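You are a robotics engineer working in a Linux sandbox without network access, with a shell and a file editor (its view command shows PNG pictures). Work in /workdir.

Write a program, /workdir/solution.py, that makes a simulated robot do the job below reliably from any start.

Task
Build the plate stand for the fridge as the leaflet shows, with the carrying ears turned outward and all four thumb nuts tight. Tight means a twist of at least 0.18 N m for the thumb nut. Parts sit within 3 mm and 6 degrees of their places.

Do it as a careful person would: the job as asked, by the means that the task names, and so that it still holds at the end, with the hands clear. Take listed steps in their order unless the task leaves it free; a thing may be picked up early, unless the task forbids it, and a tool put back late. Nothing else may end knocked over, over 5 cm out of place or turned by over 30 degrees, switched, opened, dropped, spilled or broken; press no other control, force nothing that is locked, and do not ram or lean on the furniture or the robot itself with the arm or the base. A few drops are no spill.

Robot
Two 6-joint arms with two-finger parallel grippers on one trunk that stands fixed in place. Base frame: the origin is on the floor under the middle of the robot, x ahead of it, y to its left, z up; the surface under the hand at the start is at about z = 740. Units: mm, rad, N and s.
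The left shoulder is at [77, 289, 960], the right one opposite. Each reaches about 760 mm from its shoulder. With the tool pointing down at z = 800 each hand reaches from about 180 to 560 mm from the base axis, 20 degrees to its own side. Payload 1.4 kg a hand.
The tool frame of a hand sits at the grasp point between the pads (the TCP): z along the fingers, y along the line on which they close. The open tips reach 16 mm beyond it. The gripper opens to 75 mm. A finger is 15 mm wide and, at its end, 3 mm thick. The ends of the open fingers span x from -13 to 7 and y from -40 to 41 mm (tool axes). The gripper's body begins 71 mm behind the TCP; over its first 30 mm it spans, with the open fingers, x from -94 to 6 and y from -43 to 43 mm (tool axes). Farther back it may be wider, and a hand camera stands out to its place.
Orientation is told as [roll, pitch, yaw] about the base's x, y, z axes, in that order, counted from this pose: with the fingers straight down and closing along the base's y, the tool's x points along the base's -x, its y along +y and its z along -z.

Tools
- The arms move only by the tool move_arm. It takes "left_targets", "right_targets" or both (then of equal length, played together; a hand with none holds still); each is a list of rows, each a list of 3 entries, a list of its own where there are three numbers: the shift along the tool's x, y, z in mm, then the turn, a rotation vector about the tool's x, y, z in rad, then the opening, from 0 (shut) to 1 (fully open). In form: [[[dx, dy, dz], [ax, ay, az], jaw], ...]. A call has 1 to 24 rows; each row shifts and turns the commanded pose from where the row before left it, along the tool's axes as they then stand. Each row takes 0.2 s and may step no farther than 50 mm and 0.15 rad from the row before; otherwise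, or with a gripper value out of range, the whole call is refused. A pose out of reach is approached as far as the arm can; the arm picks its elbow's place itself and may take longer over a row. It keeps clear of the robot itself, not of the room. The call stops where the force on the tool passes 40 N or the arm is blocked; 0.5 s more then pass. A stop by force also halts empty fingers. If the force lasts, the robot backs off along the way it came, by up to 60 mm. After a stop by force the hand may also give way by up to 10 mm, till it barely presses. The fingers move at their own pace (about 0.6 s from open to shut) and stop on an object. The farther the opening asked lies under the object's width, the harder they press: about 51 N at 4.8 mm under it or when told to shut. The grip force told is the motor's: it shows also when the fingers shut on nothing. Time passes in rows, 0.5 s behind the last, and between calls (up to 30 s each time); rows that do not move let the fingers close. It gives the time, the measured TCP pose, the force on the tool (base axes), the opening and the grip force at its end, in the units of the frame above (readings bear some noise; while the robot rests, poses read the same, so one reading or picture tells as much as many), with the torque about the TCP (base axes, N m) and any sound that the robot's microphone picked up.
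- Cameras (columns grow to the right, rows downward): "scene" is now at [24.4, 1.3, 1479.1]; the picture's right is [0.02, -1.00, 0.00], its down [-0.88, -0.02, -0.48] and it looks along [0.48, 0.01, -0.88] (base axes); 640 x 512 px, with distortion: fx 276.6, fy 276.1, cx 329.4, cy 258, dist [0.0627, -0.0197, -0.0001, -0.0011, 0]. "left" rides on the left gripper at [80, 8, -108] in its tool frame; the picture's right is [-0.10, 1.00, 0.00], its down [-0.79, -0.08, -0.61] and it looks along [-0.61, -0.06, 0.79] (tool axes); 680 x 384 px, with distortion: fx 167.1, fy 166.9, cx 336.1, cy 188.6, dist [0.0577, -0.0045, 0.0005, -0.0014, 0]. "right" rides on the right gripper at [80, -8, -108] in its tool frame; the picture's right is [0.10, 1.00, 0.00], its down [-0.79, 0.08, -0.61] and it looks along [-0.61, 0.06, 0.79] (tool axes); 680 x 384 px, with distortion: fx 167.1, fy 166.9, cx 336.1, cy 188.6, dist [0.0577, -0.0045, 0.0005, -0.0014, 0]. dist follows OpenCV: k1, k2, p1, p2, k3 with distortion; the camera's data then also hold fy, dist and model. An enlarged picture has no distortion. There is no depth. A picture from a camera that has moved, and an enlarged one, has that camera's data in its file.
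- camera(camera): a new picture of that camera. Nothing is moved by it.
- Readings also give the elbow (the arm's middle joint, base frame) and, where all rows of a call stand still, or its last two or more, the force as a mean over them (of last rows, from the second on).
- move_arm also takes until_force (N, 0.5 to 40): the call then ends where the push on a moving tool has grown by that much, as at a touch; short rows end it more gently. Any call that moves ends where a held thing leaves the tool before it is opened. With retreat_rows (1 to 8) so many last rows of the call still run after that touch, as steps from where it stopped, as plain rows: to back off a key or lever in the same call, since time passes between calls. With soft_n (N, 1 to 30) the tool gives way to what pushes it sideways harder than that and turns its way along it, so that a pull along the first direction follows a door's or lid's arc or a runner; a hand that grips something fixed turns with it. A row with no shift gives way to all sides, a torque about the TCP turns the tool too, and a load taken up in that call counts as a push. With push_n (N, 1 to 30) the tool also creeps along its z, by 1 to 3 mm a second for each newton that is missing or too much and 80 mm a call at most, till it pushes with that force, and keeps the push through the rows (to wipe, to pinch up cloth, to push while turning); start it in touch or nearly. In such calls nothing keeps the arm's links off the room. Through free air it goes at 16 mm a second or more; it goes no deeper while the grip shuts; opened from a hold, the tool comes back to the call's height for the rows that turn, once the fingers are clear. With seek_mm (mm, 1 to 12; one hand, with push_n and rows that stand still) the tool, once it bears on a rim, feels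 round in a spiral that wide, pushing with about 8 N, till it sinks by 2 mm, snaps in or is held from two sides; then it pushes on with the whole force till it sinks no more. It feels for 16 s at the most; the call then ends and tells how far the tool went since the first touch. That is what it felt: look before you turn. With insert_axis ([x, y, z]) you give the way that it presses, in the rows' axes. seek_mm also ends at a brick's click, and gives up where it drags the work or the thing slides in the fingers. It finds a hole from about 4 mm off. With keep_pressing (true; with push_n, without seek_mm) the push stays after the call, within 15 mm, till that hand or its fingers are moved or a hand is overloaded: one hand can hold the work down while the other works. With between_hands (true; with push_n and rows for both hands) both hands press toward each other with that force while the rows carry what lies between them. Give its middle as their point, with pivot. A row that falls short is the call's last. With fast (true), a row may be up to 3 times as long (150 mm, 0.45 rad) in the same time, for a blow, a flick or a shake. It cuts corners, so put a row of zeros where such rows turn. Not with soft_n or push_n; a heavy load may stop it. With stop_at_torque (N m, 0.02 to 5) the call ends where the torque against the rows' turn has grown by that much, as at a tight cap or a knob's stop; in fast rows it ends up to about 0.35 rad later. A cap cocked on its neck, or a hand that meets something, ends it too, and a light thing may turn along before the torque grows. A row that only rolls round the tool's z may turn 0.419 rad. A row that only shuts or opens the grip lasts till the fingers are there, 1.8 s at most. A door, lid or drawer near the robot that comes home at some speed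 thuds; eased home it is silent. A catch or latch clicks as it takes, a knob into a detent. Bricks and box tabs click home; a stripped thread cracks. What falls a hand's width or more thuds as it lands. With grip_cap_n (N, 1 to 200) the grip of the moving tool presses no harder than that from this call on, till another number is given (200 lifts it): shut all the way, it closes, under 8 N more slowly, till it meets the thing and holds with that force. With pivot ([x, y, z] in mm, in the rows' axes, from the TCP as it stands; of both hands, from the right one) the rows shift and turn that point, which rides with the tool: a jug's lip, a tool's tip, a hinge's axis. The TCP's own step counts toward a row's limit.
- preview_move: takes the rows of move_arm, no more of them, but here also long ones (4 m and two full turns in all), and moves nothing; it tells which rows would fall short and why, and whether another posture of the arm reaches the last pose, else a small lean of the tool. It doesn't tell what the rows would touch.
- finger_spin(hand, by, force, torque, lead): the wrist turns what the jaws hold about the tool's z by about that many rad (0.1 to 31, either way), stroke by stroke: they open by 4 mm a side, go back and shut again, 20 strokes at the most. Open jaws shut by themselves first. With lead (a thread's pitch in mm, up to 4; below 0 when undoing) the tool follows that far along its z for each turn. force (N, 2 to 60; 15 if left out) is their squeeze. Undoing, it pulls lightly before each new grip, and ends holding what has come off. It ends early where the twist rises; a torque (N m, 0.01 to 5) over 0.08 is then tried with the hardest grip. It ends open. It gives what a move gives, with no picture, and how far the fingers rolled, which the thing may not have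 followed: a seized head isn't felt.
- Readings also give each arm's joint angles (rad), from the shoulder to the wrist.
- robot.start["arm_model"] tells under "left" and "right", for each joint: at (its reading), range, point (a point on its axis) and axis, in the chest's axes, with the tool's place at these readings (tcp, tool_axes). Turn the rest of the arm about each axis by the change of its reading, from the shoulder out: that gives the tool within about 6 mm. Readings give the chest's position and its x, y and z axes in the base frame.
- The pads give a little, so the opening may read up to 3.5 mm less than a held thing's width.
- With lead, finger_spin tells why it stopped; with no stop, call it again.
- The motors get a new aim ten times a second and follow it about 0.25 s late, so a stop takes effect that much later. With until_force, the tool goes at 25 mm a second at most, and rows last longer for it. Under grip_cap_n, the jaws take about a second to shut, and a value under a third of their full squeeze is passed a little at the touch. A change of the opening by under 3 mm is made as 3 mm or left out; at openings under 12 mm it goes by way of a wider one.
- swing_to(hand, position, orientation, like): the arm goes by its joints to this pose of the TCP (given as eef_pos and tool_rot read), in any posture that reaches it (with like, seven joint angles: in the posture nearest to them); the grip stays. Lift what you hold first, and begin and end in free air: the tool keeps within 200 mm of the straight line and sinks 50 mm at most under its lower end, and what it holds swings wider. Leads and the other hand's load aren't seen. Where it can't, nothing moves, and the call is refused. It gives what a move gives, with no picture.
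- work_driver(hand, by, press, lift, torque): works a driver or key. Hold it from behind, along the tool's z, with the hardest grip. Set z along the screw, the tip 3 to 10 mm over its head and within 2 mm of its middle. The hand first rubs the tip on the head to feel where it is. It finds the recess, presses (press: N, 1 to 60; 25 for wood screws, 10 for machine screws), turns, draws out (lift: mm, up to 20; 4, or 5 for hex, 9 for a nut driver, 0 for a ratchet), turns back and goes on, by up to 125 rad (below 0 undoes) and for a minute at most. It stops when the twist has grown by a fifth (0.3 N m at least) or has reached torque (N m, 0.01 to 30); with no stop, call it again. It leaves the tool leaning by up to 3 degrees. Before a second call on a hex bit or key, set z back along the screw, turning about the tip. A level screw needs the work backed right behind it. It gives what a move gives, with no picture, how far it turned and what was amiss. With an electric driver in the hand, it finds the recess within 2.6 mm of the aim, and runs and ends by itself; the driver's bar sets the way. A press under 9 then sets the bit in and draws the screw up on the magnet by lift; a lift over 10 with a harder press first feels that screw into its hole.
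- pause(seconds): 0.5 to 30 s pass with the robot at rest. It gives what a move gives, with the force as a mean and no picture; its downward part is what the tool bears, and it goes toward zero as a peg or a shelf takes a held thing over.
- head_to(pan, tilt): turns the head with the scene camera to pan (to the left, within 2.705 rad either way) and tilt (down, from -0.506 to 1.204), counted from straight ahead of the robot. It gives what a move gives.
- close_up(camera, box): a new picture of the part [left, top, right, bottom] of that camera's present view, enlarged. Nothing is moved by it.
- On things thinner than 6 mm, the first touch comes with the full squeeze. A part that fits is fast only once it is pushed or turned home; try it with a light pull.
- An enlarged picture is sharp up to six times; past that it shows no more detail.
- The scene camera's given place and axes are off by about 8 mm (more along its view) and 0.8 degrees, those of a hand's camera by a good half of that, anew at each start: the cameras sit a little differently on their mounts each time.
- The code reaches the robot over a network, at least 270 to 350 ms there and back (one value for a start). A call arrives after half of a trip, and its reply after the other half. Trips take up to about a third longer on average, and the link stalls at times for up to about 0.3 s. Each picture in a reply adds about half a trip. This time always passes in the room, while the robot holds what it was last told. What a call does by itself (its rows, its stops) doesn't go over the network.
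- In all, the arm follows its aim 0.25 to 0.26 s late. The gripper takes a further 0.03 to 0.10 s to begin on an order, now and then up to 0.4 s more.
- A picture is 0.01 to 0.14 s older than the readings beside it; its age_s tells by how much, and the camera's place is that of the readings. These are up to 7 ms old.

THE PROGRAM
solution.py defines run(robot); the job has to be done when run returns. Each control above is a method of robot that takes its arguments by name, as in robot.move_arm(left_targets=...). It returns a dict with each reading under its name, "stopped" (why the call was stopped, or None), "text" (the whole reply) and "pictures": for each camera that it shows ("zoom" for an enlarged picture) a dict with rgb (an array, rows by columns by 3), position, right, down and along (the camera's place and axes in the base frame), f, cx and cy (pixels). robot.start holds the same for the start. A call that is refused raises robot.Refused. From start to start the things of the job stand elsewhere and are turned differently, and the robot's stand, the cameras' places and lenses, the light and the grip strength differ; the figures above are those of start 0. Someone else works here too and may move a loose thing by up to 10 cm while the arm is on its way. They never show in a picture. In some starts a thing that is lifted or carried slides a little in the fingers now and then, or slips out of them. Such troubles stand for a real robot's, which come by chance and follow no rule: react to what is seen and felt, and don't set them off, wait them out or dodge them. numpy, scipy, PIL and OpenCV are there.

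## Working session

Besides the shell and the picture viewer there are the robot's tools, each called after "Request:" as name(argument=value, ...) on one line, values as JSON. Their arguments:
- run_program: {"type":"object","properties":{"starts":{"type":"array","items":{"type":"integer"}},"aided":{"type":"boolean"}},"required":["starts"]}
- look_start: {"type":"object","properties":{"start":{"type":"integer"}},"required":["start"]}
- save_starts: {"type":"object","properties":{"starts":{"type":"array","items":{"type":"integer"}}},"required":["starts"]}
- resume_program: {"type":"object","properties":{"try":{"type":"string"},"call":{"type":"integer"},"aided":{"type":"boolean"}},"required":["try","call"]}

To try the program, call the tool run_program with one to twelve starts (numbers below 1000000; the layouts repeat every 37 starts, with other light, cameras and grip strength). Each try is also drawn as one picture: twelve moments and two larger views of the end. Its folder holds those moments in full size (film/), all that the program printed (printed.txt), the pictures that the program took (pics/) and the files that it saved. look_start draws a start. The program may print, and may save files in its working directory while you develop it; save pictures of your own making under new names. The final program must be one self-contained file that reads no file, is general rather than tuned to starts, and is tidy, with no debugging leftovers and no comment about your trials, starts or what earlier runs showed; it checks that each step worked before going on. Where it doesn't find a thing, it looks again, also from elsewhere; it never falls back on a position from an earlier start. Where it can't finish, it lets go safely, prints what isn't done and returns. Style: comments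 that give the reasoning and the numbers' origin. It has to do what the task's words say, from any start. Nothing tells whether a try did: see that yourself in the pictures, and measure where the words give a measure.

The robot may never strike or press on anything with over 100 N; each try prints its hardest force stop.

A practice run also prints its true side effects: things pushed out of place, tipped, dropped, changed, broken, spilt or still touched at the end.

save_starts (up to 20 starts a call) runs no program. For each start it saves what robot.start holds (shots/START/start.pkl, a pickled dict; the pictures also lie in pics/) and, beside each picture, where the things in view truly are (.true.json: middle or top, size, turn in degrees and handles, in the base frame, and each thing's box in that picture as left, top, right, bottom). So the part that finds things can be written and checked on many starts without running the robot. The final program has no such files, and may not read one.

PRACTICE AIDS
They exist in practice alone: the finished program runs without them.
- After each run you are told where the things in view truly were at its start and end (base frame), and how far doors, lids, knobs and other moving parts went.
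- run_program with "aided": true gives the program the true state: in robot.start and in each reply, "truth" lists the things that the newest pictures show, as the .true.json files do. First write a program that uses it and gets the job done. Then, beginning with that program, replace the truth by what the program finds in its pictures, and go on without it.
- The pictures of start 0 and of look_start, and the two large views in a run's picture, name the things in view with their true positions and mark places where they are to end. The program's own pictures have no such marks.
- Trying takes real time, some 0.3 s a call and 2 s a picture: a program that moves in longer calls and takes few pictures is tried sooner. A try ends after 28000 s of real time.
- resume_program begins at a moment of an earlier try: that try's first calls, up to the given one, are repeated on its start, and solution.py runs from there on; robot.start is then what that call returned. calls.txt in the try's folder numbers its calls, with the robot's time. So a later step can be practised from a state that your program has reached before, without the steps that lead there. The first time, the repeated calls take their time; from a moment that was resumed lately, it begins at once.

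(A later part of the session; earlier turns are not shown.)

```bash
cd /workdir; cat p/80_job.py
```

```text
# --------------------------------------------------------------------------------------- job

PITCH = 2.0
HOVER = 5.0  # a part is lined up this far over the rod's end
STAND_POINTS = np.array([(1.12 * x, 1.65 * y, 0) for x, y in RODS] + [(x, y, ROD_TOP) for x, y in RODS])


def park_pose(arm):
    """Up and to the side, out of the head camera's view of the table."""
    return shift(330, 400 * arm.sign, 1170) @ turn(2, 0.3 * arm.sign) @ turn(1, -1.1) @ DOWN


class Job:
    def __init__(self, robot):
        self.rig = Rig(robot)
        self.cal, self.arms = self.rig.cal, self.rig.arms
        self.chart = None
        self.parts = []  # the loose ones
        self.seated = []  # (kind, pose in the stand's frame)
        self.ghosts = []  # where a part seemed to be, but wasn't on a closer look
        self.searched = []  # the places at which a hand's camera has looked for missing parts

    # ---- what is where

    @property
    def group(self):
        return [(STAND.body, np.eye(4))] + [(kind.body, Y) for kind, Y in self.seated]

    @property
    def wanted(self):
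        """How many parts of each kind must lie about."""
        gone = [kind for kind, _ in self.seated] + [arm.part.kind for arm in self.arms if arm.part]
        return {kind: count - gone.count(kind) for kind, count in KIT.items()}

    def stand_things(self):
        return [(body, self.cal.stand() @ Y) for body, Y in self.group]

    def loose(self, without=None):
        return [part.thing for part in self.parts if part is not without]

    def room(self, arm=None, without=None):
        return Room(self.chart, self.stand_things() + self.loose(without), arm and self.rig.other(arm))

    def in_hand(self, arm):
        return [(arm.part.kind.body, arm.pose @ inv(arm.hold))] if arm.part else []

    def take_in_stand(self, name, q, view, fit):
        if not self.cal.saw_stand(name, q, view.camera, fit):
            self.cal.move_stand(fit.X)
            self.cal.saw_stand(name, q, view.camera, fit)

    def survey(self):
        """Parks the arms and finds the stand and the loose parts with the head camera."""
        for arm in self.arms:
            self.park(arm)
        picture = self.rig.overview()
        view = self.rig.scene_view(picture)
        fit = view.fit(self.group, self.cal.stand(), LEVEL, others=self.loose()) if self.chart else None
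        if fit is None or fit.good < SURE:
            fit = max(filter(None, (fit, find_stand(view, self.group[1:]))), key=lambda f: f.good)
            if fit.good < LIKELY:
                raise Trouble("the base isn't to be seen")
            self.cal.move_stand(fit.X)
        self.take_in_stand("scene", None, view, fit)
        view = self.rig.scene_view(picture)
        self.chart = Chart(view, self.stand_things() + self.loose())
        more = {kind: count + (count > 0) * sum(g.kind is kind for g in self.ghosts) for kind, count in self.wanted.items()}
        found = search(view, self.chart, self.cal.stand(), self.stand_things(), more)
        # What a hand's camera has seen is known better, and may be hidden from the head.
        close = [part for part in self.parts if part.close]
        self.keep(close + [part for part in found if not any(part.is_near(other) for other in self.ghosts + close)])
        self.chart = Chart(view, self.stand_things() + self.loose())

    def keep(self, parts):
        """Takes the first so many of each kind for the loose parts."""
        self.parts = [part for kind, count in self.wanted.items() for part in [p for p in parts if p.kind is kind][:count]]

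    def look_closer(self, target):
        """Finds the parts round a point anew, with a hand's camera from as nearly above as it can get."""
        options = []
        for arm, distance in itertools.product(self.arms, (220, 300, 400)):
            for T in viewpoints(self.room(), arm, target, distance)[1]:
                sight = unit(put(T @ self.cal.mounts[arm.side], np.zeros(3)) - target)
                options.append((np.arccos(sight[2]) + distance / 400 + angle_between(T, park_pose(arm)) / 8, arm, T))
        if not options:
            return
        _, arm, T = min(options, key=lambda option: option[0])
        self.go(arm, T, FULL)
        view = self.rig.look(arm, target + np.array([(x, y, 0) for x in (-110, 110) for y in (-110, 110)]), 200)
        afar = [p for p in self.parts if not view.inside(view.pixels(put(p.X, p.kind.corners))).mean() > 0.4]
        found = search(view, self.chart, self.cal.stand(), self.stand_things() + [p.thing for p in afar], self.wanted)
        found = [part for part in found if part.good > SEEN]
        for part in found:
            part.close = True
        rest = [p for p in self.parts if not any(p.is_near(part) for part in found)]
        self.keep(found + sorted(rest, key=lambda p: (p not in afar, -p.good)))

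    def hunt(self):
        """Looks closer at the next piece of the table; the mats and what is behind things first. False if none is left."""
        targets = np.array([(x, y, TABLE) for x in (290, 460, 630) for y in np.arange(-480, 481, 160)])
        hiding = np.array([p.centre for p in self.parts] + [self.cal.stand()[:3, 3]])
        odds = np.exp(-norm(targets[:, None] - hiding - (60, 0, 0), axis=2) / 120).sum(1) + self.chart.read(self.chart.mats, targets)
        for target in targets[np.argsort(-odds)]:
            if not any(norm(target - place) < 50 for place in self.searched):
                self.searched.append(target)
                self.look_closer(target)
                return True
        return False

    def see_stand(self, arm, view=None, also=()):
        """The stand's pose as a hand's camera sees it now."""
        view = view or self.rig.look(arm, put(self.cal.stand(), STAND_POINTS))
        others = [*also, *self.in_hand(arm), *hand_at(self.rig.other(arm).pose, self.rig.other(arm).opening)]
        fit = find_stand_again(view, self.group[1:], self.cal.stand(), others)
        if fit.good < LIKELY:
            raise Trouble("the base isn't where it was")
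        # The parts in it have play, so the last word goes to its board and rods.
        others += [(body, fit.X @ Y) for body, Y in self.group[1:]]
        fit = view.fit(self.group[:1], fit.X, (3, 3, 3, 0.01, 0.01, 0.01), others=others, widths=(3, 2, 2))
        self.take_in_stand(arm.side, arm.read, view, fit)
        moved = self.cal.camera(arm.side, arm.read) @ inv(view.camera)
        fit = view.fit(self.group[:1], fit.X, (1, 1, 1, 0.002, 0.002, 0.002), inv(moved) @ self.cal.stand(), others=others, widths=(2, 2))
        view.move(moved)
        return moved @ fit.X

    def see_part(self, arm, part):
        """Finds a loose part, and those next to it, anew in a hand's camera."""
        reach = part.centre + 30 * np.vstack([np.eye(3), -np.eye(3)])
        view = self.rig.look(arm, np.vstack([put(part.X, part.kind.corners), reach]), 120)
        near = [p for p in self.parts if p is not part and norm(p.centre - part.centre) < 70]
        for p in [*near, part]:
            others = self.stand_things() + self.loose(p)
            X, good = find_again(view, p, others, thorough=p is part)
            if good > (LIKELY if p is part else SURE):
                p.X, p.close = X, p is part
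            elif p is part:
                self.parts.remove(part)
                self.ghosts.append(part)
                raise Trouble(f"the {part.kind.name} isn't where it was")

    def see_hold(self, arm):
        """Measures how a part sits in the fingers."""
        self.check_hold(arm)
        kind, tool = arm.part.kind, arm.pose
        view = self.rig.look(arm, put(tool @ inv(arm.hold), kind.corners), 130)
        fit = find_held(view, kind, tool, arm.hold)
        arm.hold = inv(fit.X) @ tool
        return fit

    def holds(self, arm):
        # The pads give, so a held thing may read up to 3.5 mm thin.
        return -4.5 < arm.opening - arm.grip.width < 3

    def check_hold(self, arm):
        if not self.holds(arm):
            name, arm.part = arm.part.kind.name, None
            raise Trouble(f"the {name} isn't in the hand as it should be")

    # ---- moves

    def go(self, arm, T, opening=None):
        """Takes a hand to T by a free way, once the other one is out of the way."""
        other = self.rig.other(arm)
        if other.jaw > 0 or other.part:
            self.park(other)
        self.travel(arm, T, opening)

    def travel(self, arm, T, opening=None):
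        self.rig.get_in_step(arm)
        if opening is not None:
            arm.jaw = min(opening, FULL)
        goal = arm.solve(T)
        postures = None if np.isnan(goal).any() else self.room(arm).route(arm, goal)
        if postures is None:
            raise Trouble(f"the {arm.side} hand has no free way")
        arm.way_out = None
        self.rig.follow({arm: arm.sweep(postures)}, free=True)
        arm.way_out = T

    def park(self, arm):
        if norm((arm.pose - park_pose(arm))[:3, 3]) > 40:
            self.travel(arm, park_pose(arm))

    def straight(self, arm, T, step=15.0, free=False):
        self.rig.follow({arm: arm.line(T, step)}, free)

    def approach(self, arm, T):
        """Goes straight to T in two moves; the first shows how the joints lag on this way."""
        near = T.copy()
        near[:3, 3] += 0.45 * (arm.pose - T)[:3, 3]
        self.straight(arm, near, free=True)
        self.straight(arm, T, 10)

    def begin(self):
        for arm in self.arms:
            self.rig.get_in_step(arm)
            # The hands start over the rods. Tipping them outward as they rise keeps them in reach.
            T = turn(1, -0.4) @ arm.pose
            T[:3, 3] = arm.pose[:3, 3] + (30, 0, 50)
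            self.rig.follow({arm: arm.sweep([arm.solve(T), arm.solve(park_pose(arm))])}, free=True)
        self.rig.call("head_to", pan=0.0, tilt=1.03)

    def calibrate(self, arm):
        """Shows a hand's camera the stand from four postures that differ as much as they can."""
        q, T = viewpoints(self.room(), arm, put(self.cal.stand(), (0, 0, 80)), 340)
        lens, chosen, pictures = self.rig.lenses[arm.side], [], []
        novelty = -norm(q - np.median(q, axis=0), axis=1)
        while len(chosen) < 4:
            chosen.append(novelty.argmax())
            novelty = norm((q[:, None] - q[chosen]) * [2, 2, 2, 1, 1, 0.5], axis=2).min(1)
        for k in sorted(chosen, key=lambda k: T[k, 2, 2]):
            self.go(arm, T[k], FULL)
            pictures.append(self.rig.snap(arm, lens["f"] * np.array([-1, -1, 1, 0.13]) + [lens["cx"], lens["cy"]] * 2))
            self.see_stand(arm, self.rig.hand_view(arm, pictures[-1]))
        self.cal.saw_fingertips(arm.side, pictures, arm.opening)

    # ---- the base

    def bring_stand_near(self):
        """Carries the base to where every nut can be reached from straight above."""
        while farthest_rod(self.cal.stand()) > NUT_REACH + 5:
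            here = self.cal.stand()
            for goal, blockers in itertools.islice(stand_goals(self.chart, self.parts, here), 30):
                plan = carry_plan(self.chart, [p.thing for p in self.parts if p not in blockers], self.group, self.arms, here, goal)
                if plan:
                    break
            else:
                raise Trouble("there is no way to bring the base into reach")
            # Next to the finished stand, a part may be out of any hand's way.
            built = [(STAND.body, goal)] + [(kind.body, goal @ Y) for kind, places in STEPS for Y in places]
            blockers += [p for p in self.parts if norm(p.centre - goal[:3, 3]) < 330 and p not in blockers
                         and not can_take(Room(self.chart, built), self.arms, p) and can_take(self.room(without=p), self.arms, p)]
            if blockers:
                self.set_aside(blockers[0], [(STAND.body, X) for X in carried(here, goal, 0, (0.5, 1))])
            else:
                self.carry_stand(goal, *plan)
                self.survey()

    def carry_stand(self, goal, lift, holds):
        for arm, (hold, before, _) in holds.items():
            self.go(arm, self.cal.stand() @ before, 22)
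            stand = self.see_stand(arm)
            self.approach(arm, stand @ hold)
            self.rig.set_jaws({arm: 0})
            if not 5 < arm.opening < 11:
                raise Trouble("a hand has missed its rod")
        here = self.cal.stand()
        rows = max(norm((goal - here)[:3, 3]), 130 * angle_between(here, goal)) / 9
        up = eased(lift / 8)
        way = np.array([*(shift(z=s * lift) @ here for s in up), *carried(here, goal, lift, eased(rows)),
                        *(shift(z=(1 - s) * lift) @ goal for s in up)])
        try:
            self.rig.follow({arm: arm.solve(way @ hold) for arm, (hold, _, _) in holds.items()})
        except Trouble:
            # Stopped on the way: it is set down where it is.
            poses = [arm.pose @ inv(hold) for arm, (hold, _, _) in holds.items()]
            x, y, z = np.mean(poses, axis=0)[:3, 3]
            goal = shift(x, y, TABLE) @ turn(2, yaw_of(sum(poses)))
            way = np.array([shift(z=(1 - s) * (z - TABLE)) @ goal for s in up])
            self.rig.follow({arm: arm.solve(way @ hold) for arm, (hold, _, _) in holds.items()})
        finally:
            self.cal.move_stand(goal, 15)
            for arm, (_, _, after) in holds.items():
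                arm.way_out = goal @ after
        self.rig.set_jaws({arm: 22 for arm in holds})
        for arm in holds:
            self.straight(arm, arm.way_out)
            self.travel(arm, park_pose(arm))

    # ---- parts

    def choose(self, kind, places):
        """The loose part of a kind that is easiest to bring to one of the places, the arm for it, and the way on."""
        options = []
        for part in self.parts:
            if part.kind is kind:
                room = self.room(without=part)
                options.append((part, room, {arm: takes(room, arm, part, kind.grips).cost for arm in self.arms}))
        options = [o for o in options if np.isfinite(list(o[2].values())).any()]
        options.sort(key=lambda o: np.min(list(o[2].values())) + 3 * (1 - o[0].good))
        best = np.inf, None
        for part, room, take in options:
            onward = Onward(room, self.arms, kind, self.cal.stand(), places)
            if min((take[arm] + onward.cost[arm]).min() for arm in self.arms) > Onward.EASY:
                onward.allow_stops(self.shelves(kind))
            for arm in self.arms:
                if (take[arm] + onward.cost[arm]).min() < best[0]:
                    best = (take[arm] + onward.cost[arm]).min(), (part, arm, onward)
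            if best[0] < Onward.EASY + Onward.STOP:
                break
        return best[1]

    def shelves(self, kind):
        """Places on the stand where a part can be put down for the other hand: for nuts, the upper bars."""
        bars = [Y for k, Y in self.seated if k is BAR and Y[2, 3] > LOWER_BARS + 10]
        return [Part(kind, self.cal.stand() @ Y @ shift(z=11)) for Y in bars if kind is NUT]

    def pick(self, arm, part, onward):
        """Takes a part by the grip that costs least, with `onward` counted in for each."""
        grips, was = part.kind.grips, None
        for _ in range(3):
            take = takes(self.room(without=part), arm, part, grips, near=was)
            g = (take.cost + onward).argmin()
            if np.isinf(take.cost[g] + onward[g]):
                raise Trouble(f"the {part.kind.name} can't be taken as it lies")
            plan, opening = take[g], grips[g].width + 14
            if was is not None and apart(plan["before"], arm.pose) < 30:
                break
            self.go(arm, plan["before"], opening)
            self.see_part(arm, part)
            was = plan["tool"]
        else:
            raise Trouble(f"the {part.kind.name} looks different from each side")
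        arm.jaw = opening
        part.failed.append(plan["tool"])
        part.close = False
        self.approach(arm, plan["tool"])
        self.rig.set_jaws({arm: 0})
        self.parts.remove(part)
        hold = untwist(inv(grips[g].pose) @ inv(plan["part"]) @ arm.pose) * [1, 0, 1, 0, 1, 0]
        arm.part, arm.grip, arm.hold = part, grips[g], grips[g].held @ twist(hold)
        self.check_hold(arm)
        arm.way_out = shift(z=LIFT) @ plan["tool"]
        self.straight(arm, arm.way_out, 10)
        self.see_hold(arm)

    def let_go(self, arm, before):
        part, opening = arm.part, arm.grip.width + 9
        self.rig.set_jaws({arm: opening})
        arm.part, arm.way_out = None, before
        self.straight(arm, before, 12)
        return part

    def put_down(self, arm, stops):
        """Sets the held part on the stop that costs least, of some (spot, cost from there)."""
        room, grip, best = self.room(), arm.grip.as_held(arm.hold), (np.inf, None)
        for spot, rest in stops:
            down = takes(room, arm, spot, [grip], letting_go=True)
            if down.cost[0] + rest < best[0]:
                best = down.cost[0] + rest, down[0]
        plan = best[1]
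        if plan is None:
            raise Trouble(f"there is no place to put the {arm.part.kind.name} down")
        self.go(arm, shift(z=LIFT) @ plan["tool"])
        self.see_hold(arm)
        T = plan["part"] @ arm.hold
        self.straight(arm, shift(z=6) @ T, 10, free=True)
        # A millimetre too deep, so that it surely stands; the arm gives.
        self.straight(arm, shift(z=-1) @ T, 4)
        part = self.let_go(arm, plan["before"] @ inv(plan["tool"]) @ T)
        self.parts.append(Part(part.kind, plan["part"]))

    def set_aside(self, part, keep_free):
        """Puts a part that is in the way somewhere else."""
        room = self.room(without=part)
        places = spots(Room(self.chart, self.stand_things() + self.loose() + keep_free), part.kind, 10)
        options = []
        for arm in self.arms:
            onward = np.min([takes(room, arm, place, part.kind.grips, True).cost for place in places], axis=0)
            options.append(((takes(room, arm, part, part.kind.grips).cost + onward).min(), arm, onward))
        _, arm, onward = min(options, key=lambda o: o[0])
        self.pick(arm, part, onward)
        self.put_down(arm, [(place, 0.0) for place in places])

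    def in_the_way(self, part):
        """A loose part that can be taken, and has to go before this one can; or None."""
        def free(p, without):
            return can_take(Room(self.chart, self.stand_things() + [q.thing for q in self.parts if q not in without]), self.arms, p)

        near = sorted((p for p in self.parts if 0 < norm(p.centre - part.centre) < 280), key=lambda p: norm(p.centre - part.centre))
        if not free(part, [part, *near]):
            return None
        for p in near[::-1]:
            if free(part, [part, *(q for q in near if q is not p)]):
                near.remove(p)
        return next((p for p in near if free(p, [p])), None)

    def make_available(self, kind):
        """When no part of a kind can be taken: looks closer at one, clears the way to one, or looks for more."""
        stuck = [part for part in self.parts if part.kind is kind]
        for part in stuck:
            if not part.close and not any(norm(part.centre - place) < 20 for place in self.searched):
                self.searched.append(part.centre)
                return self.look_closer(part.centre)
        for part in stuck:
            blocker = self.in_the_way(part)
            if blocker:
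                return self.set_aside(blocker, [(part.kind.body, shift(x, y) @ part.X) for x in (-180, -90, 0) for y in (-60, 0, 60)])
        if not self.hunt():
            self.ghosts, self.searched = [], []
            raise Trouble(f"no {kind.name} can be found and taken")

    def advance(self, kind, places):
        """Brings one part to one of the open places, or a stop nearer to it."""
        self.bring_stand_near()
        chosen = self.choose(kind, places)
        if chosen is None:
            return self.make_available(kind)
        part, arm, onward = chosen
        self.pick(arm, part, onward.cost[arm])
        room, grip = self.room(), arm.grip.as_held(arm.hold)
        ways = [fits(room, arm, kind, self.cal.stand(), place, [grip]) for place in places]
        k = np.argmin([way.cost[0] for way in ways])
        if ways[k].cost[0] < 3 * Onward.EASY:
            self.seat(arm, ways[k][0])
        else:
            onward.allow_stops(self.shelves(kind))
            self.put_down(arm, onward.stops)

    def feel_down(self, arm, X, radius):
        """Lowers the held part to X and circles there, so that its holes find the rods if it bears on them."""
        swing = radius / ROD_X * (len(arm.part.kind.holes) > 1)
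        poses = [shift(z=z) @ X for z in (7, 4, 2)]
        for k, size in enumerate(np.interp(range(15), (0, 4, 11, 14), (0.3, 1, 1, 0))):
            aside = radius * size * np.array([np.cos(k), np.sin(k)])
            poses.append(shift(*aside) @ X @ turn(2, 0.7 * swing * size * np.sin(1.5 * k)))
        path = arm.solve(np.array(poses) @ arm.hold)
        if np.isnan(path).any():
            raise Trouble(f"the {arm.side} hand's way is out of reach")
        self.rig.follow({arm: path})

    def seat(self, arm, plan):
        """Lines the held part up over its rods, lowers it and lets go."""
        kind, planned = arm.part.kind, self.cal.stand()
        Y = inv(planned) @ plan["part"]
        top = BOSS_TOP if kind is RING else ROD_TOP
        entry = top - Y[2, 3]
        self.go(arm, shift(z=plan["clear"]) @ plan["part"] @ arm.hold)
        self.see_hold(arm)
        stand = self.see_stand(arm)
        if norm(put(stand, STAND_POINTS) - put(planned, STAND_POINTS), axis=1).max() > 12:
            raise Trouble("the base has been moved")

        def over(height):
            return stand @ shift(z=height) @ Y @ arm.hold

        for radius in (1.2, 2.0, 3.0, 2.0, 3.0):
            self.straight(arm, over(entry + HOVER), 12, free=True)
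            stand = self.see_stand(arm)
            arm.way_out = over(plan["clear"])
            # The arm gives about 1 mm for each newton, so 6 mm too deep is a light touch.
            self.feel_down(arm, stand @ shift(z=entry - 6) @ Y, radius)
            if kind is not NUT:
                self.straight(arm, over(max(entry - 12, -2)), 4)
            self.cal.move_stand(self.cal.stand(), 1)
            self.see_hold(arm)
            stand = self.see_stand(arm)
            holes = put(inv(stand) @ arm.pose @ inv(arm.hold), kind.holes)
            # A hole that is lower than the rod's end, and not beside the rod, is on it.
            if holes[:, 2].max() < top - {RING: 2.5, NUT: 1}.get(kind, 6) and norm((holes - put(Y, kind.holes))[:, :2], axis=1).max() < 6:
                break
            self.straight(arm, over(entry + HOVER + 8), 8)
            self.see_hold(arm)
        else:
            raise Trouble(f"the {kind.name} doesn't go on")
        if kind is NUT:
            self.screw(arm)
            before = shift(z=40) @ arm.pose
        else:
            self.straight(arm, over(plan["drop"] - 1), 10)
            before = plan["before"] @ inv(plan["tool"]) @ over(plan["drop"])
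        self.let_go(arm, before)
        if not self.is_seated(arm, kind, Y):
            raise Trouble(f"the {kind.name} isn't in its place")
        self.seated.append((kind, Y))
        self.searched = []

    def see_seat(self, arm, kind, Y):
        """Whether a hand's camera shows a part in its place from where it is."""
        X = self.see_stand(arm, also=[(kind.body, self.cal.stand() @ Y)]) @ Y
        view = self.rig.look(arm, put(X, kind.corners), 130)
        fit = view.fit([(kind.body, np.eye(4))], X, (1, 1, 3, 0.01, 0.01, 0.01), others=self.stand_things(), widths=(8, 6, 4, 3, 2, 2))
        return fit.count > 40 and fit.good > LIKELY and norm(kind.centre(fit.X) - kind.centre(X)) < 3

    def is_seated(self, arm, kind, Y):
        """Looks for a part in its place; if it doesn't show, then also from the two sides that show most of it."""
        self.cal.move_stand(self.cal.stand(), 1)
        if self.see_seat(arm, kind, Y):
            return True
        X, things = self.cal.stand() @ Y, self.stand_things()
        self.parts.append(Part(kind, X))
        try:
            _, T = viewpoints(self.room(), arm, kind.centre(X), 220)
            eyes = (T @ self.cal.mounts[arm.side])[:, :3, 3]
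            shown = np.array([np.mean(~hidden(eye, put(X, kind.corners), things, -0.5)) for eye in eyes])
            # From straight above, a part's height doesn't show.
            shown -= 0.5 * unit(eyes - kind.centre(X))[:, 2] ** 4
            for _ in range(min(2, len(T))):
                k = shown.argmax()
                self.go(arm, T[k], FULL)
                if self.see_seat(arm, kind, Y):
                    return True
                shown -= ramp(norm(eyes - eyes[k], axis=1), 200, 0)
            return False
        finally:
            self.parts.pop()

    def roll(self, arm, X, start, end, step, sink=0.0, **options):
        """Turns the hand clockwise about a nut at X, from one angle to another; first the jaws get their time."""
        shares = eased(abs(end - start) / step)
        poses = [shift(z=-s * sink) @ X @ turn(2, -start - s * (end - start)) @ arm.grip.held for s in shares]
        self.rig.follow({arm: np.vstack([arm.q, arm.solve(np.array(poses))])}, **options)

    def screw(self, arm):
        """Runs the held nut down its rod, stroke by stroke, and tightens it."""
        angles, at = np.arange(-3.2, 3.21, 0.1), 0.0
        X = upright(arm.pose @ inv(arm.hold))
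        first, last = stroke(arm, X, angles)
        for count in range(24):
            self.roll(arm, X, at, last, 0.2, PITCH * (last - at) / (2 * np.pi) + 2, fast=True, grip_cap_n=10)
            self.see_hold(arm)
            X[:3, 3] = (arm.pose @ inv(arm.hold))[:3, 3]
            if self.home(arm, count, X):
                break
            arm.jaw = arm.grip.width + 12
            self.roll(arm, X, last, first, 0.35, fast=True)
            arm.jaw, arm.hold, at = 0, arm.grip.held, first

    def build(self):
        self.begin()
        self.survey()
        for arm in self.arms:
            self.calibrate(arm)
        self.assemble()

    def open_places(self, kind, places):
        """Those of a step's places that are still empty."""
        return [place for place in places
                if not any(k is kind and norm(kind.centre(Y) - kind.centre(place)) < 5 for k, Y in self.seated)]

    def back_out(self):
        """Takes the hands straight out of whatever they are in; only a well held part comes along."""
        for arm in self.arms:
            if arm.part and not self.holds(arm):
                arm.part = None
            if not arm.part and arm.jaw == 0:
                self.rig.set_jaws({arm: arm.opening + 10})
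            if arm.way_out is not None and apart(arm.way_out, arm.pose) > 10:
                T, arm.way_out = arm.way_out, None
                self.straight(arm, T, 10)

    def recover(self):
        """After a step has gone wrong: looks at the table anew and empties the hands."""
        self.back_out()
        self.survey()
        for arm in self.arms:
            if arm.part:
                self.put_down(arm, [(spot, 0.0) for spot in spots(self.room(), arm.part.kind, 20)])

    def persist(self, step, *arguments):
        """Does a step, anew after each trouble."""
        for attempt in range(6):
            try:
                if attempt:
                    self.recover()
                return step(*arguments)
            except Trouble as trouble:
                last = trouble
        raise last

    def assemble(self):
        for kind, places in STEPS:
            if self.open_places(kind, places) and kind in (RING, BAR, NUT):
                self.persist(self.survey)
            while self.open_places(kind, places):
                self.persist(self.advance, kind, self.open_places(kind, places))
        self.survey()


def run(robot):
    Job(robot).build()
```

Request:
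run_program(starts=[17,14,7,11], aided=true)

```text
start 17: the program ran to its end; ended at 13 s after 8 calls; force stops 0; side effects: none; picture: runs/014_start17/film.png
truly, at the start (base frame, mm): plate stand base middle [414.0, 71.0, 836.0], turned -10.0 degrees; plate ring middle [335.0, -235.0, 755.0], turned 1.0 degrees; plate bar middle [384.0, 414.0, 762.0], turned -78.0 degrees; plate bar middle [437.0, 426.0, 762.0], turned -78.0 degrees; plate bar middle [490.0, 437.0, 762.0], turned -78.0 degrees; plate bar middle [543.0, 449.0, 762.0], turned -78.0 degrees; carrying ear middle [285.0, 467.0, 764.0], turned -78.0 degrees; carrying ear middle [305.0, 305.0, 763.0], turned 131.0 degrees; short sleeve middle [586.0, -175.0, 769.0], turned -103.0 degrees; long sleeve middle [535.0, -149.0, 787.0], turned -90.0 degrees; short sleeve middle [475.0, -203.0, 777.0], turned -90.0 degrees; long sleeve middle [535.0, -203.0, 787.0], turned -90.0 degrees; short sleeve middle [593.0, -220.0, 769.0], turned -46.0 degrees; long sleeve middle [535.0, -257.0, 787.0], turned -90.0 degrees; short sleeve middle [501.0, -240.0, 777.0], turned -55.0 degrees; long sleeve middle [535.0, -311.0, 787.0], turned -90.0 degrees
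truly, at the end (base frame, mm): plate stand base middle [414.0, 71.0, 836.0], turned -10.0 degrees; plate ring middle [335.0, -235.0, 755.0], turned 1.0 degrees; plate bar middle [384.0, 414.0, 762.0], turned -78.0 degrees; plate bar middle [437.0, 426.0, 762.0], turned -78.0 degrees; plate bar middle [490.0, 437.0, 762.0], turned -78.0 degrees; plate bar middle [543.0, 449.0, 762.0], turned -78.0 degrees; carrying ear middle [285.0, 467.0, 764.0], turned -78.0 degrees; carrying ear middle [305.0, 305.0, 763.0], turned 131.0 degrees; short sleeve middle [586.0, -175.0, 769.0], turned -103.0 degrees; long sleeve middle [535.0, -149.0, 787.0], turned -90.0 degrees; short sleeve middle [475.0, -203.0, 777.0], turned -90.0 degrees; long sleeve middle [535.0, -203.0, 787.0], turned -90.0 degrees; short sleeve middle [593.0, -220.0, 769.0], turned -46.0 degrees; long sleeve middle [535.0, -257.0, 787.0], turned -90.0 degrees; short sleeve middle [501.0, -240.0, 777.0], turned -55.0 degrees; long sleeve middle [535.0, -311.0, 787.0], turned -90.0 degrees
iles.append(self.call("close_up", camera="scene", box=box.tolist())["pictures"]["zoom"])
                 ~~~~~~~~~^^^^^^^^^^^^^^^^^^^^^^^^^^^^^^^^^^^^^^^^^^^^^^
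  File "solution.py", line 1137, in call
    reply = getattr(self.robot, tool)(**arguments)
  File "solution.py", line 2269, in f
    try: r = getattr(s.r, n)(**k)
             ~~~~~~~~~~~~~~~^^^^^
    return self._answer()
           ~~~~~~~~~~~~^^
Refused: 643.294 is not a number from 0 to 640

start 14: the program ran to its end; ended at 328 s after 80 calls; force stops 0; side effects: none; picture: runs/014_start14/film.png
truly, at the start (base frame, mm): plate stand base middle [411.0, -61.0, 836.0], turned -157.0 degrees; plate ring middle [257.0, -352.0, 755.0], turned -90.0 degrees; plate bar middle [324.0, 280.0, 762.0], turned -83.0 degrees; plate bar middle [378.0, 287.0, 762.0], turned -83.0 degrees; plate bar middle [431.0, 293.0, 762.0], turned -83.0 degrees; plate bar middle [485.0, 300.0, 762.0], turned -83.0 degrees; carrying ear middle [235.0, 308.0, 764.0], turned 167.0 degrees; carrying ear middle [229.0, 139.0, 758.0], turned 53.0 degrees; short sleeve middle [581.0, -281.0, 769.0], turned -109.0 degrees; long sleeve middle [486.0, -250.0, 787.0], turned -90.0 degrees; short sleeve middle [442.0, -187.0, 748.0], turned -179.0 degrees; long sleeve middle [486.0, -304.0, 787.0], turned -90.0 degrees; short sleeve middle [440.0, -340.0, 777.0], turned 111.0 degrees; long sleeve middle [487.0, -358.0, 787.0], turned -90.0 degrees; short sleeve middle [654.0, -386.0, 769.0], turned 16.0 degrees; long sleeve middle [487.0, -412.0, 787.0], turned -90.0 degrees
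truly, at the end (base frame, mm): plate stand base middle [314.0, -61.0, 836.0], turned -85.0 degrees; plate ring middle [257.0, -352.0, 755.0], turned -90.0 degrees; plate bar middle [324.0, 280.0, 762.0], turned -83.0 degrees; plate bar middle [378.0, 287.0, 762.0], turned -83.0 degrees; plate bar middle [431.0, 293.0, 762.0], turned -83.0 degrees; plate bar middle [485.0, 300.0, 762.0], turned -83.0 degrees; carrying ear middle [235.0, 308.0, 764.0], turned 167.0 degrees; carrying ear middle [229.0, 139.0, 758.0], turned 53.0 degrees; short sleeve middle [581.0, -281.0, 769.0], turned -109.0 degrees; long sleeve middle [486.0, -250.0, 787.0], turned -90.0 degrees; short sleeve middle [442.0, -187.0, 748.0], turned -179.0 degrees; long sleeve middle [486.0, -304.0, 787.0], turned -90.0 degrees; short sleeve middle [440.0, -340.0, 777.0], turned 111.0 degrees; long sleeve middle [487.0, -358.0, 787.0], turned -90.0 degrees; short sleeve middle [654.0, -386.0, 769.0], turned 16.0 degrees; long sleeve middle [487.0, -412.0, 787.0], turned -90.0 degrees

start 7: the program ran to its end; ended at 633 s after 114 calls; force stops 0; side effects: none; picture: runs/014_start7/film.png
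truly, at the start (base frame, mm): plate stand base middle [490.0, -63.0, 836.0], turned 167.0 degrees; plate ring middle [347.0, -505.0, 754.0], turned -31.0 degrees; plate bar middle [439.0, 233.0, 762.0], turned -95.0 degrees; plate bar middle [493.0, 228.0, 762.0], turned -95.0 degrees; plate bar middle [547.0, 223.0, 762.0], turned -95.0 degrees; plate bar middle [600.0, 218.0, 762.0], turned -95.0 degrees; carrying ear middle [360.0, 313.0, 764.0], turned -95.0 degrees; carrying ear middle [348.0, 156.0, 764.0], turned 113.0 degrees; short sleeve middle [647.0, -325.0, 769.0], turned -124.0 degrees; long sleeve middle [585.0, -299.0, 787.0], turned -90.0 degrees; short sleeve middle [551.0, -320.0, 777.0], turned 166.0 degrees; long sleeve middle [585.0, -353.0, 787.0], turned -90.0 degrees; short sleeve middle [525.0, -407.0, 777.0], turned -90.0 degrees; long sleeve middle [585.0, -407.0, 787.0], turned -90.0 degrees; short sleeve middle [705.0, -420.0, 769.0], turned -72.0 degrees; long sleeve middle [585.0, -461.0, 787.0], turned -90.0 degrees
truly, at the end (base frame, mm): plate stand base middle [343.0, -74.0, 836.0], turned 107.0 degrees; plate ring middle [347.0, -505.0, 754.0], turned -31.0 degrees; plate bar middle [439.0, 233.0, 762.0], turned -95.0 degrees; plate bar middle [493.0, 228.0, 762.0], turned -95.0 degrees; plate bar middle [547.0, 223.0, 762.0], turned -95.0 degrees; plate bar middle [600.0, 218.0, 762.0], turned -95.0 degrees; carrying ear middle [360.0, 313.0, 764.0], turned -95.0 degrees; carrying ear middle [348.0, 156.0, 764.0], turned 113.0 degrees; short sleeve middle [647.0, -325.0, 769.0], turned -124.0 degrees; long sleeve middle [585.0, -299.0, 787.0], turned -90.0 degrees; short sleeve middle [551.0, -320.0, 777.0], turned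 166.0 degrees; long sleeve middle [585.0, -353.0, 787.0], turned -90.0 degrees; short sleeve middle [525.0, -407.0, 777.0], turned -90.0 degrees; long sleeve middle [585.0, -407.0, 787.0], turned -90.0 degrees; short sleeve middle [705.0, -420.0, 769.0], turned -72.0 degrees; long sleeve middle [585.0, -461.0, 787.0], turned -90.0 degrees
n.py", line 2240, in persist
    raise last
  File "solution.py", line 2237, in persist
    return step(*arguments)
  File "solution.py", line 2310, in g
    try: r = f(s, *a, **k)
             ~^^^^^^^^^^^^
  File "solution.py", line 2081, in advance
    self.pick(arm, part, onward.cost[arm])
    ~~~~~~~~~^^^^^^^^^^^^^^^^^^^^^^^^^^^^^
  File "solution.py", line 2310, in g
    try: r = f(s, *a, **k)
             ~^^^^^^^^^^^^
  File "solution.py", line 1986, in pick
    raise Trouble(f"the {part.kind.name} can't be taken as it lies")
<run_path>.Trouble: the thumb nut can't be taken as it lies

start 11: the program ran to its end; ended at 13 s after 8 calls; force stops 0; side effects: none; picture: runs/014_start11/film.png
truly, at the start (base frame, mm): plate stand base middle [346.0, 106.0, 836.0], turned -166.0 degrees; plate ring middle [237.0, -199.0, 755.0], turned 93.0 degrees; plate bar middle [338.0, 472.0, 762.0], turned -89.0 degrees; plate bar middle [400.0, 437.0, 762.0], turned -88.0 degrees; plate bar middle [454.0, 440.0, 762.0], turned -88.0 degrees; plate bar middle [508.0, 442.0, 762.0], turned -88.0 degrees; carrying ear middle [241.0, 498.0, 764.0], turned 110.0 degrees; carrying ear middle [256.0, 336.0, 764.0], turned 46.0 degrees; short sleeve middle [609.0, -163.0, 769.0], turned 43.0 degrees; long sleeve middle [486.0, -104.0, 787.0], turned -92.0 degrees; short sleeve middle [457.0, -35.0, 748.0],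 turned -2.0 degrees; long sleeve middle [484.0, -158.0, 787.0], turned -92.0 degrees; short sleeve middle [422.0, -210.0, 777.0], turned -92.0 degrees; long sleeve middle [482.0, -212.0, 787.0], turned -92.0 degrees; short sleeve middle [550.0, -203.0, 769.0], turned 148.0 degrees; long sleeve middle [480.0, -266.0, 787.0], turned -92.0 degrees
truly, at the end (base frame, mm): plate stand base middle [346.0, 106.0, 836.0], turned -166.0 degrees; plate ring middle [237.0, -199.0, 755.0], turned 93.0 degrees; plate bar middle [338.0, 472.0, 762.0], turned -89.0 degrees; plate bar middle [400.0, 437.0, 762.0], turned -88.0 degrees; plate bar middle [454.0, 440.0, 762.0], turned -88.0 degrees; plate bar middle [508.0, 442.0, 762.0], turned -88.0 degrees; carrying ear middle [241.0, 498.0, 764.0], turned 110.0 degrees; carrying ear middle [256.0, 336.0, 764.0], turned 46.0 degrees; short sleeve middle [609.0, -163.0, 769.0], turned 43.0 degrees; long sleeve middle [486.0, -104.0, 787.0], turned -92.0 degrees; short sleeve middle [457.0, -35.0, 748.0], turned -2.0 degrees; long sleeve middle [484.0, -158.0, 787.0], turned -92.0 degrees; short sleeve middle [422.0, -210.0, 777.0], turned -92.0 degrees; long sleeve middle [482.0, -212.0, 787.0], turned -92.0 degrees; short sleeve middle [550.0, -203.0, 769.0], turned 148.0 degrees; long sleeve middle [480.0, -266.0, 787.0], turned -92.0 degrees
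tiles.append(self.call("close_up", camera="scene", box=box.tolist())["pictures"]["zoom"])
                 ~~~~~~~~~^^^^^^^^^^^^^^^^^^^^^^^^^^^^^^^^^^^^^^^^^^^^^^
  File "solution.py", line 1137, in call
    reply = getattr(self.robot, tool)(**arguments)
  File "solution.py", line 2269, in f
    try: r = getattr(s.r, n)(**k)
             ~~~~~~~~~~~~~~~^^^^^
    return self._answer()
           ~~~~~~~~~~~~^^
Refused: 648.88 is not a number from 0 to 640
```

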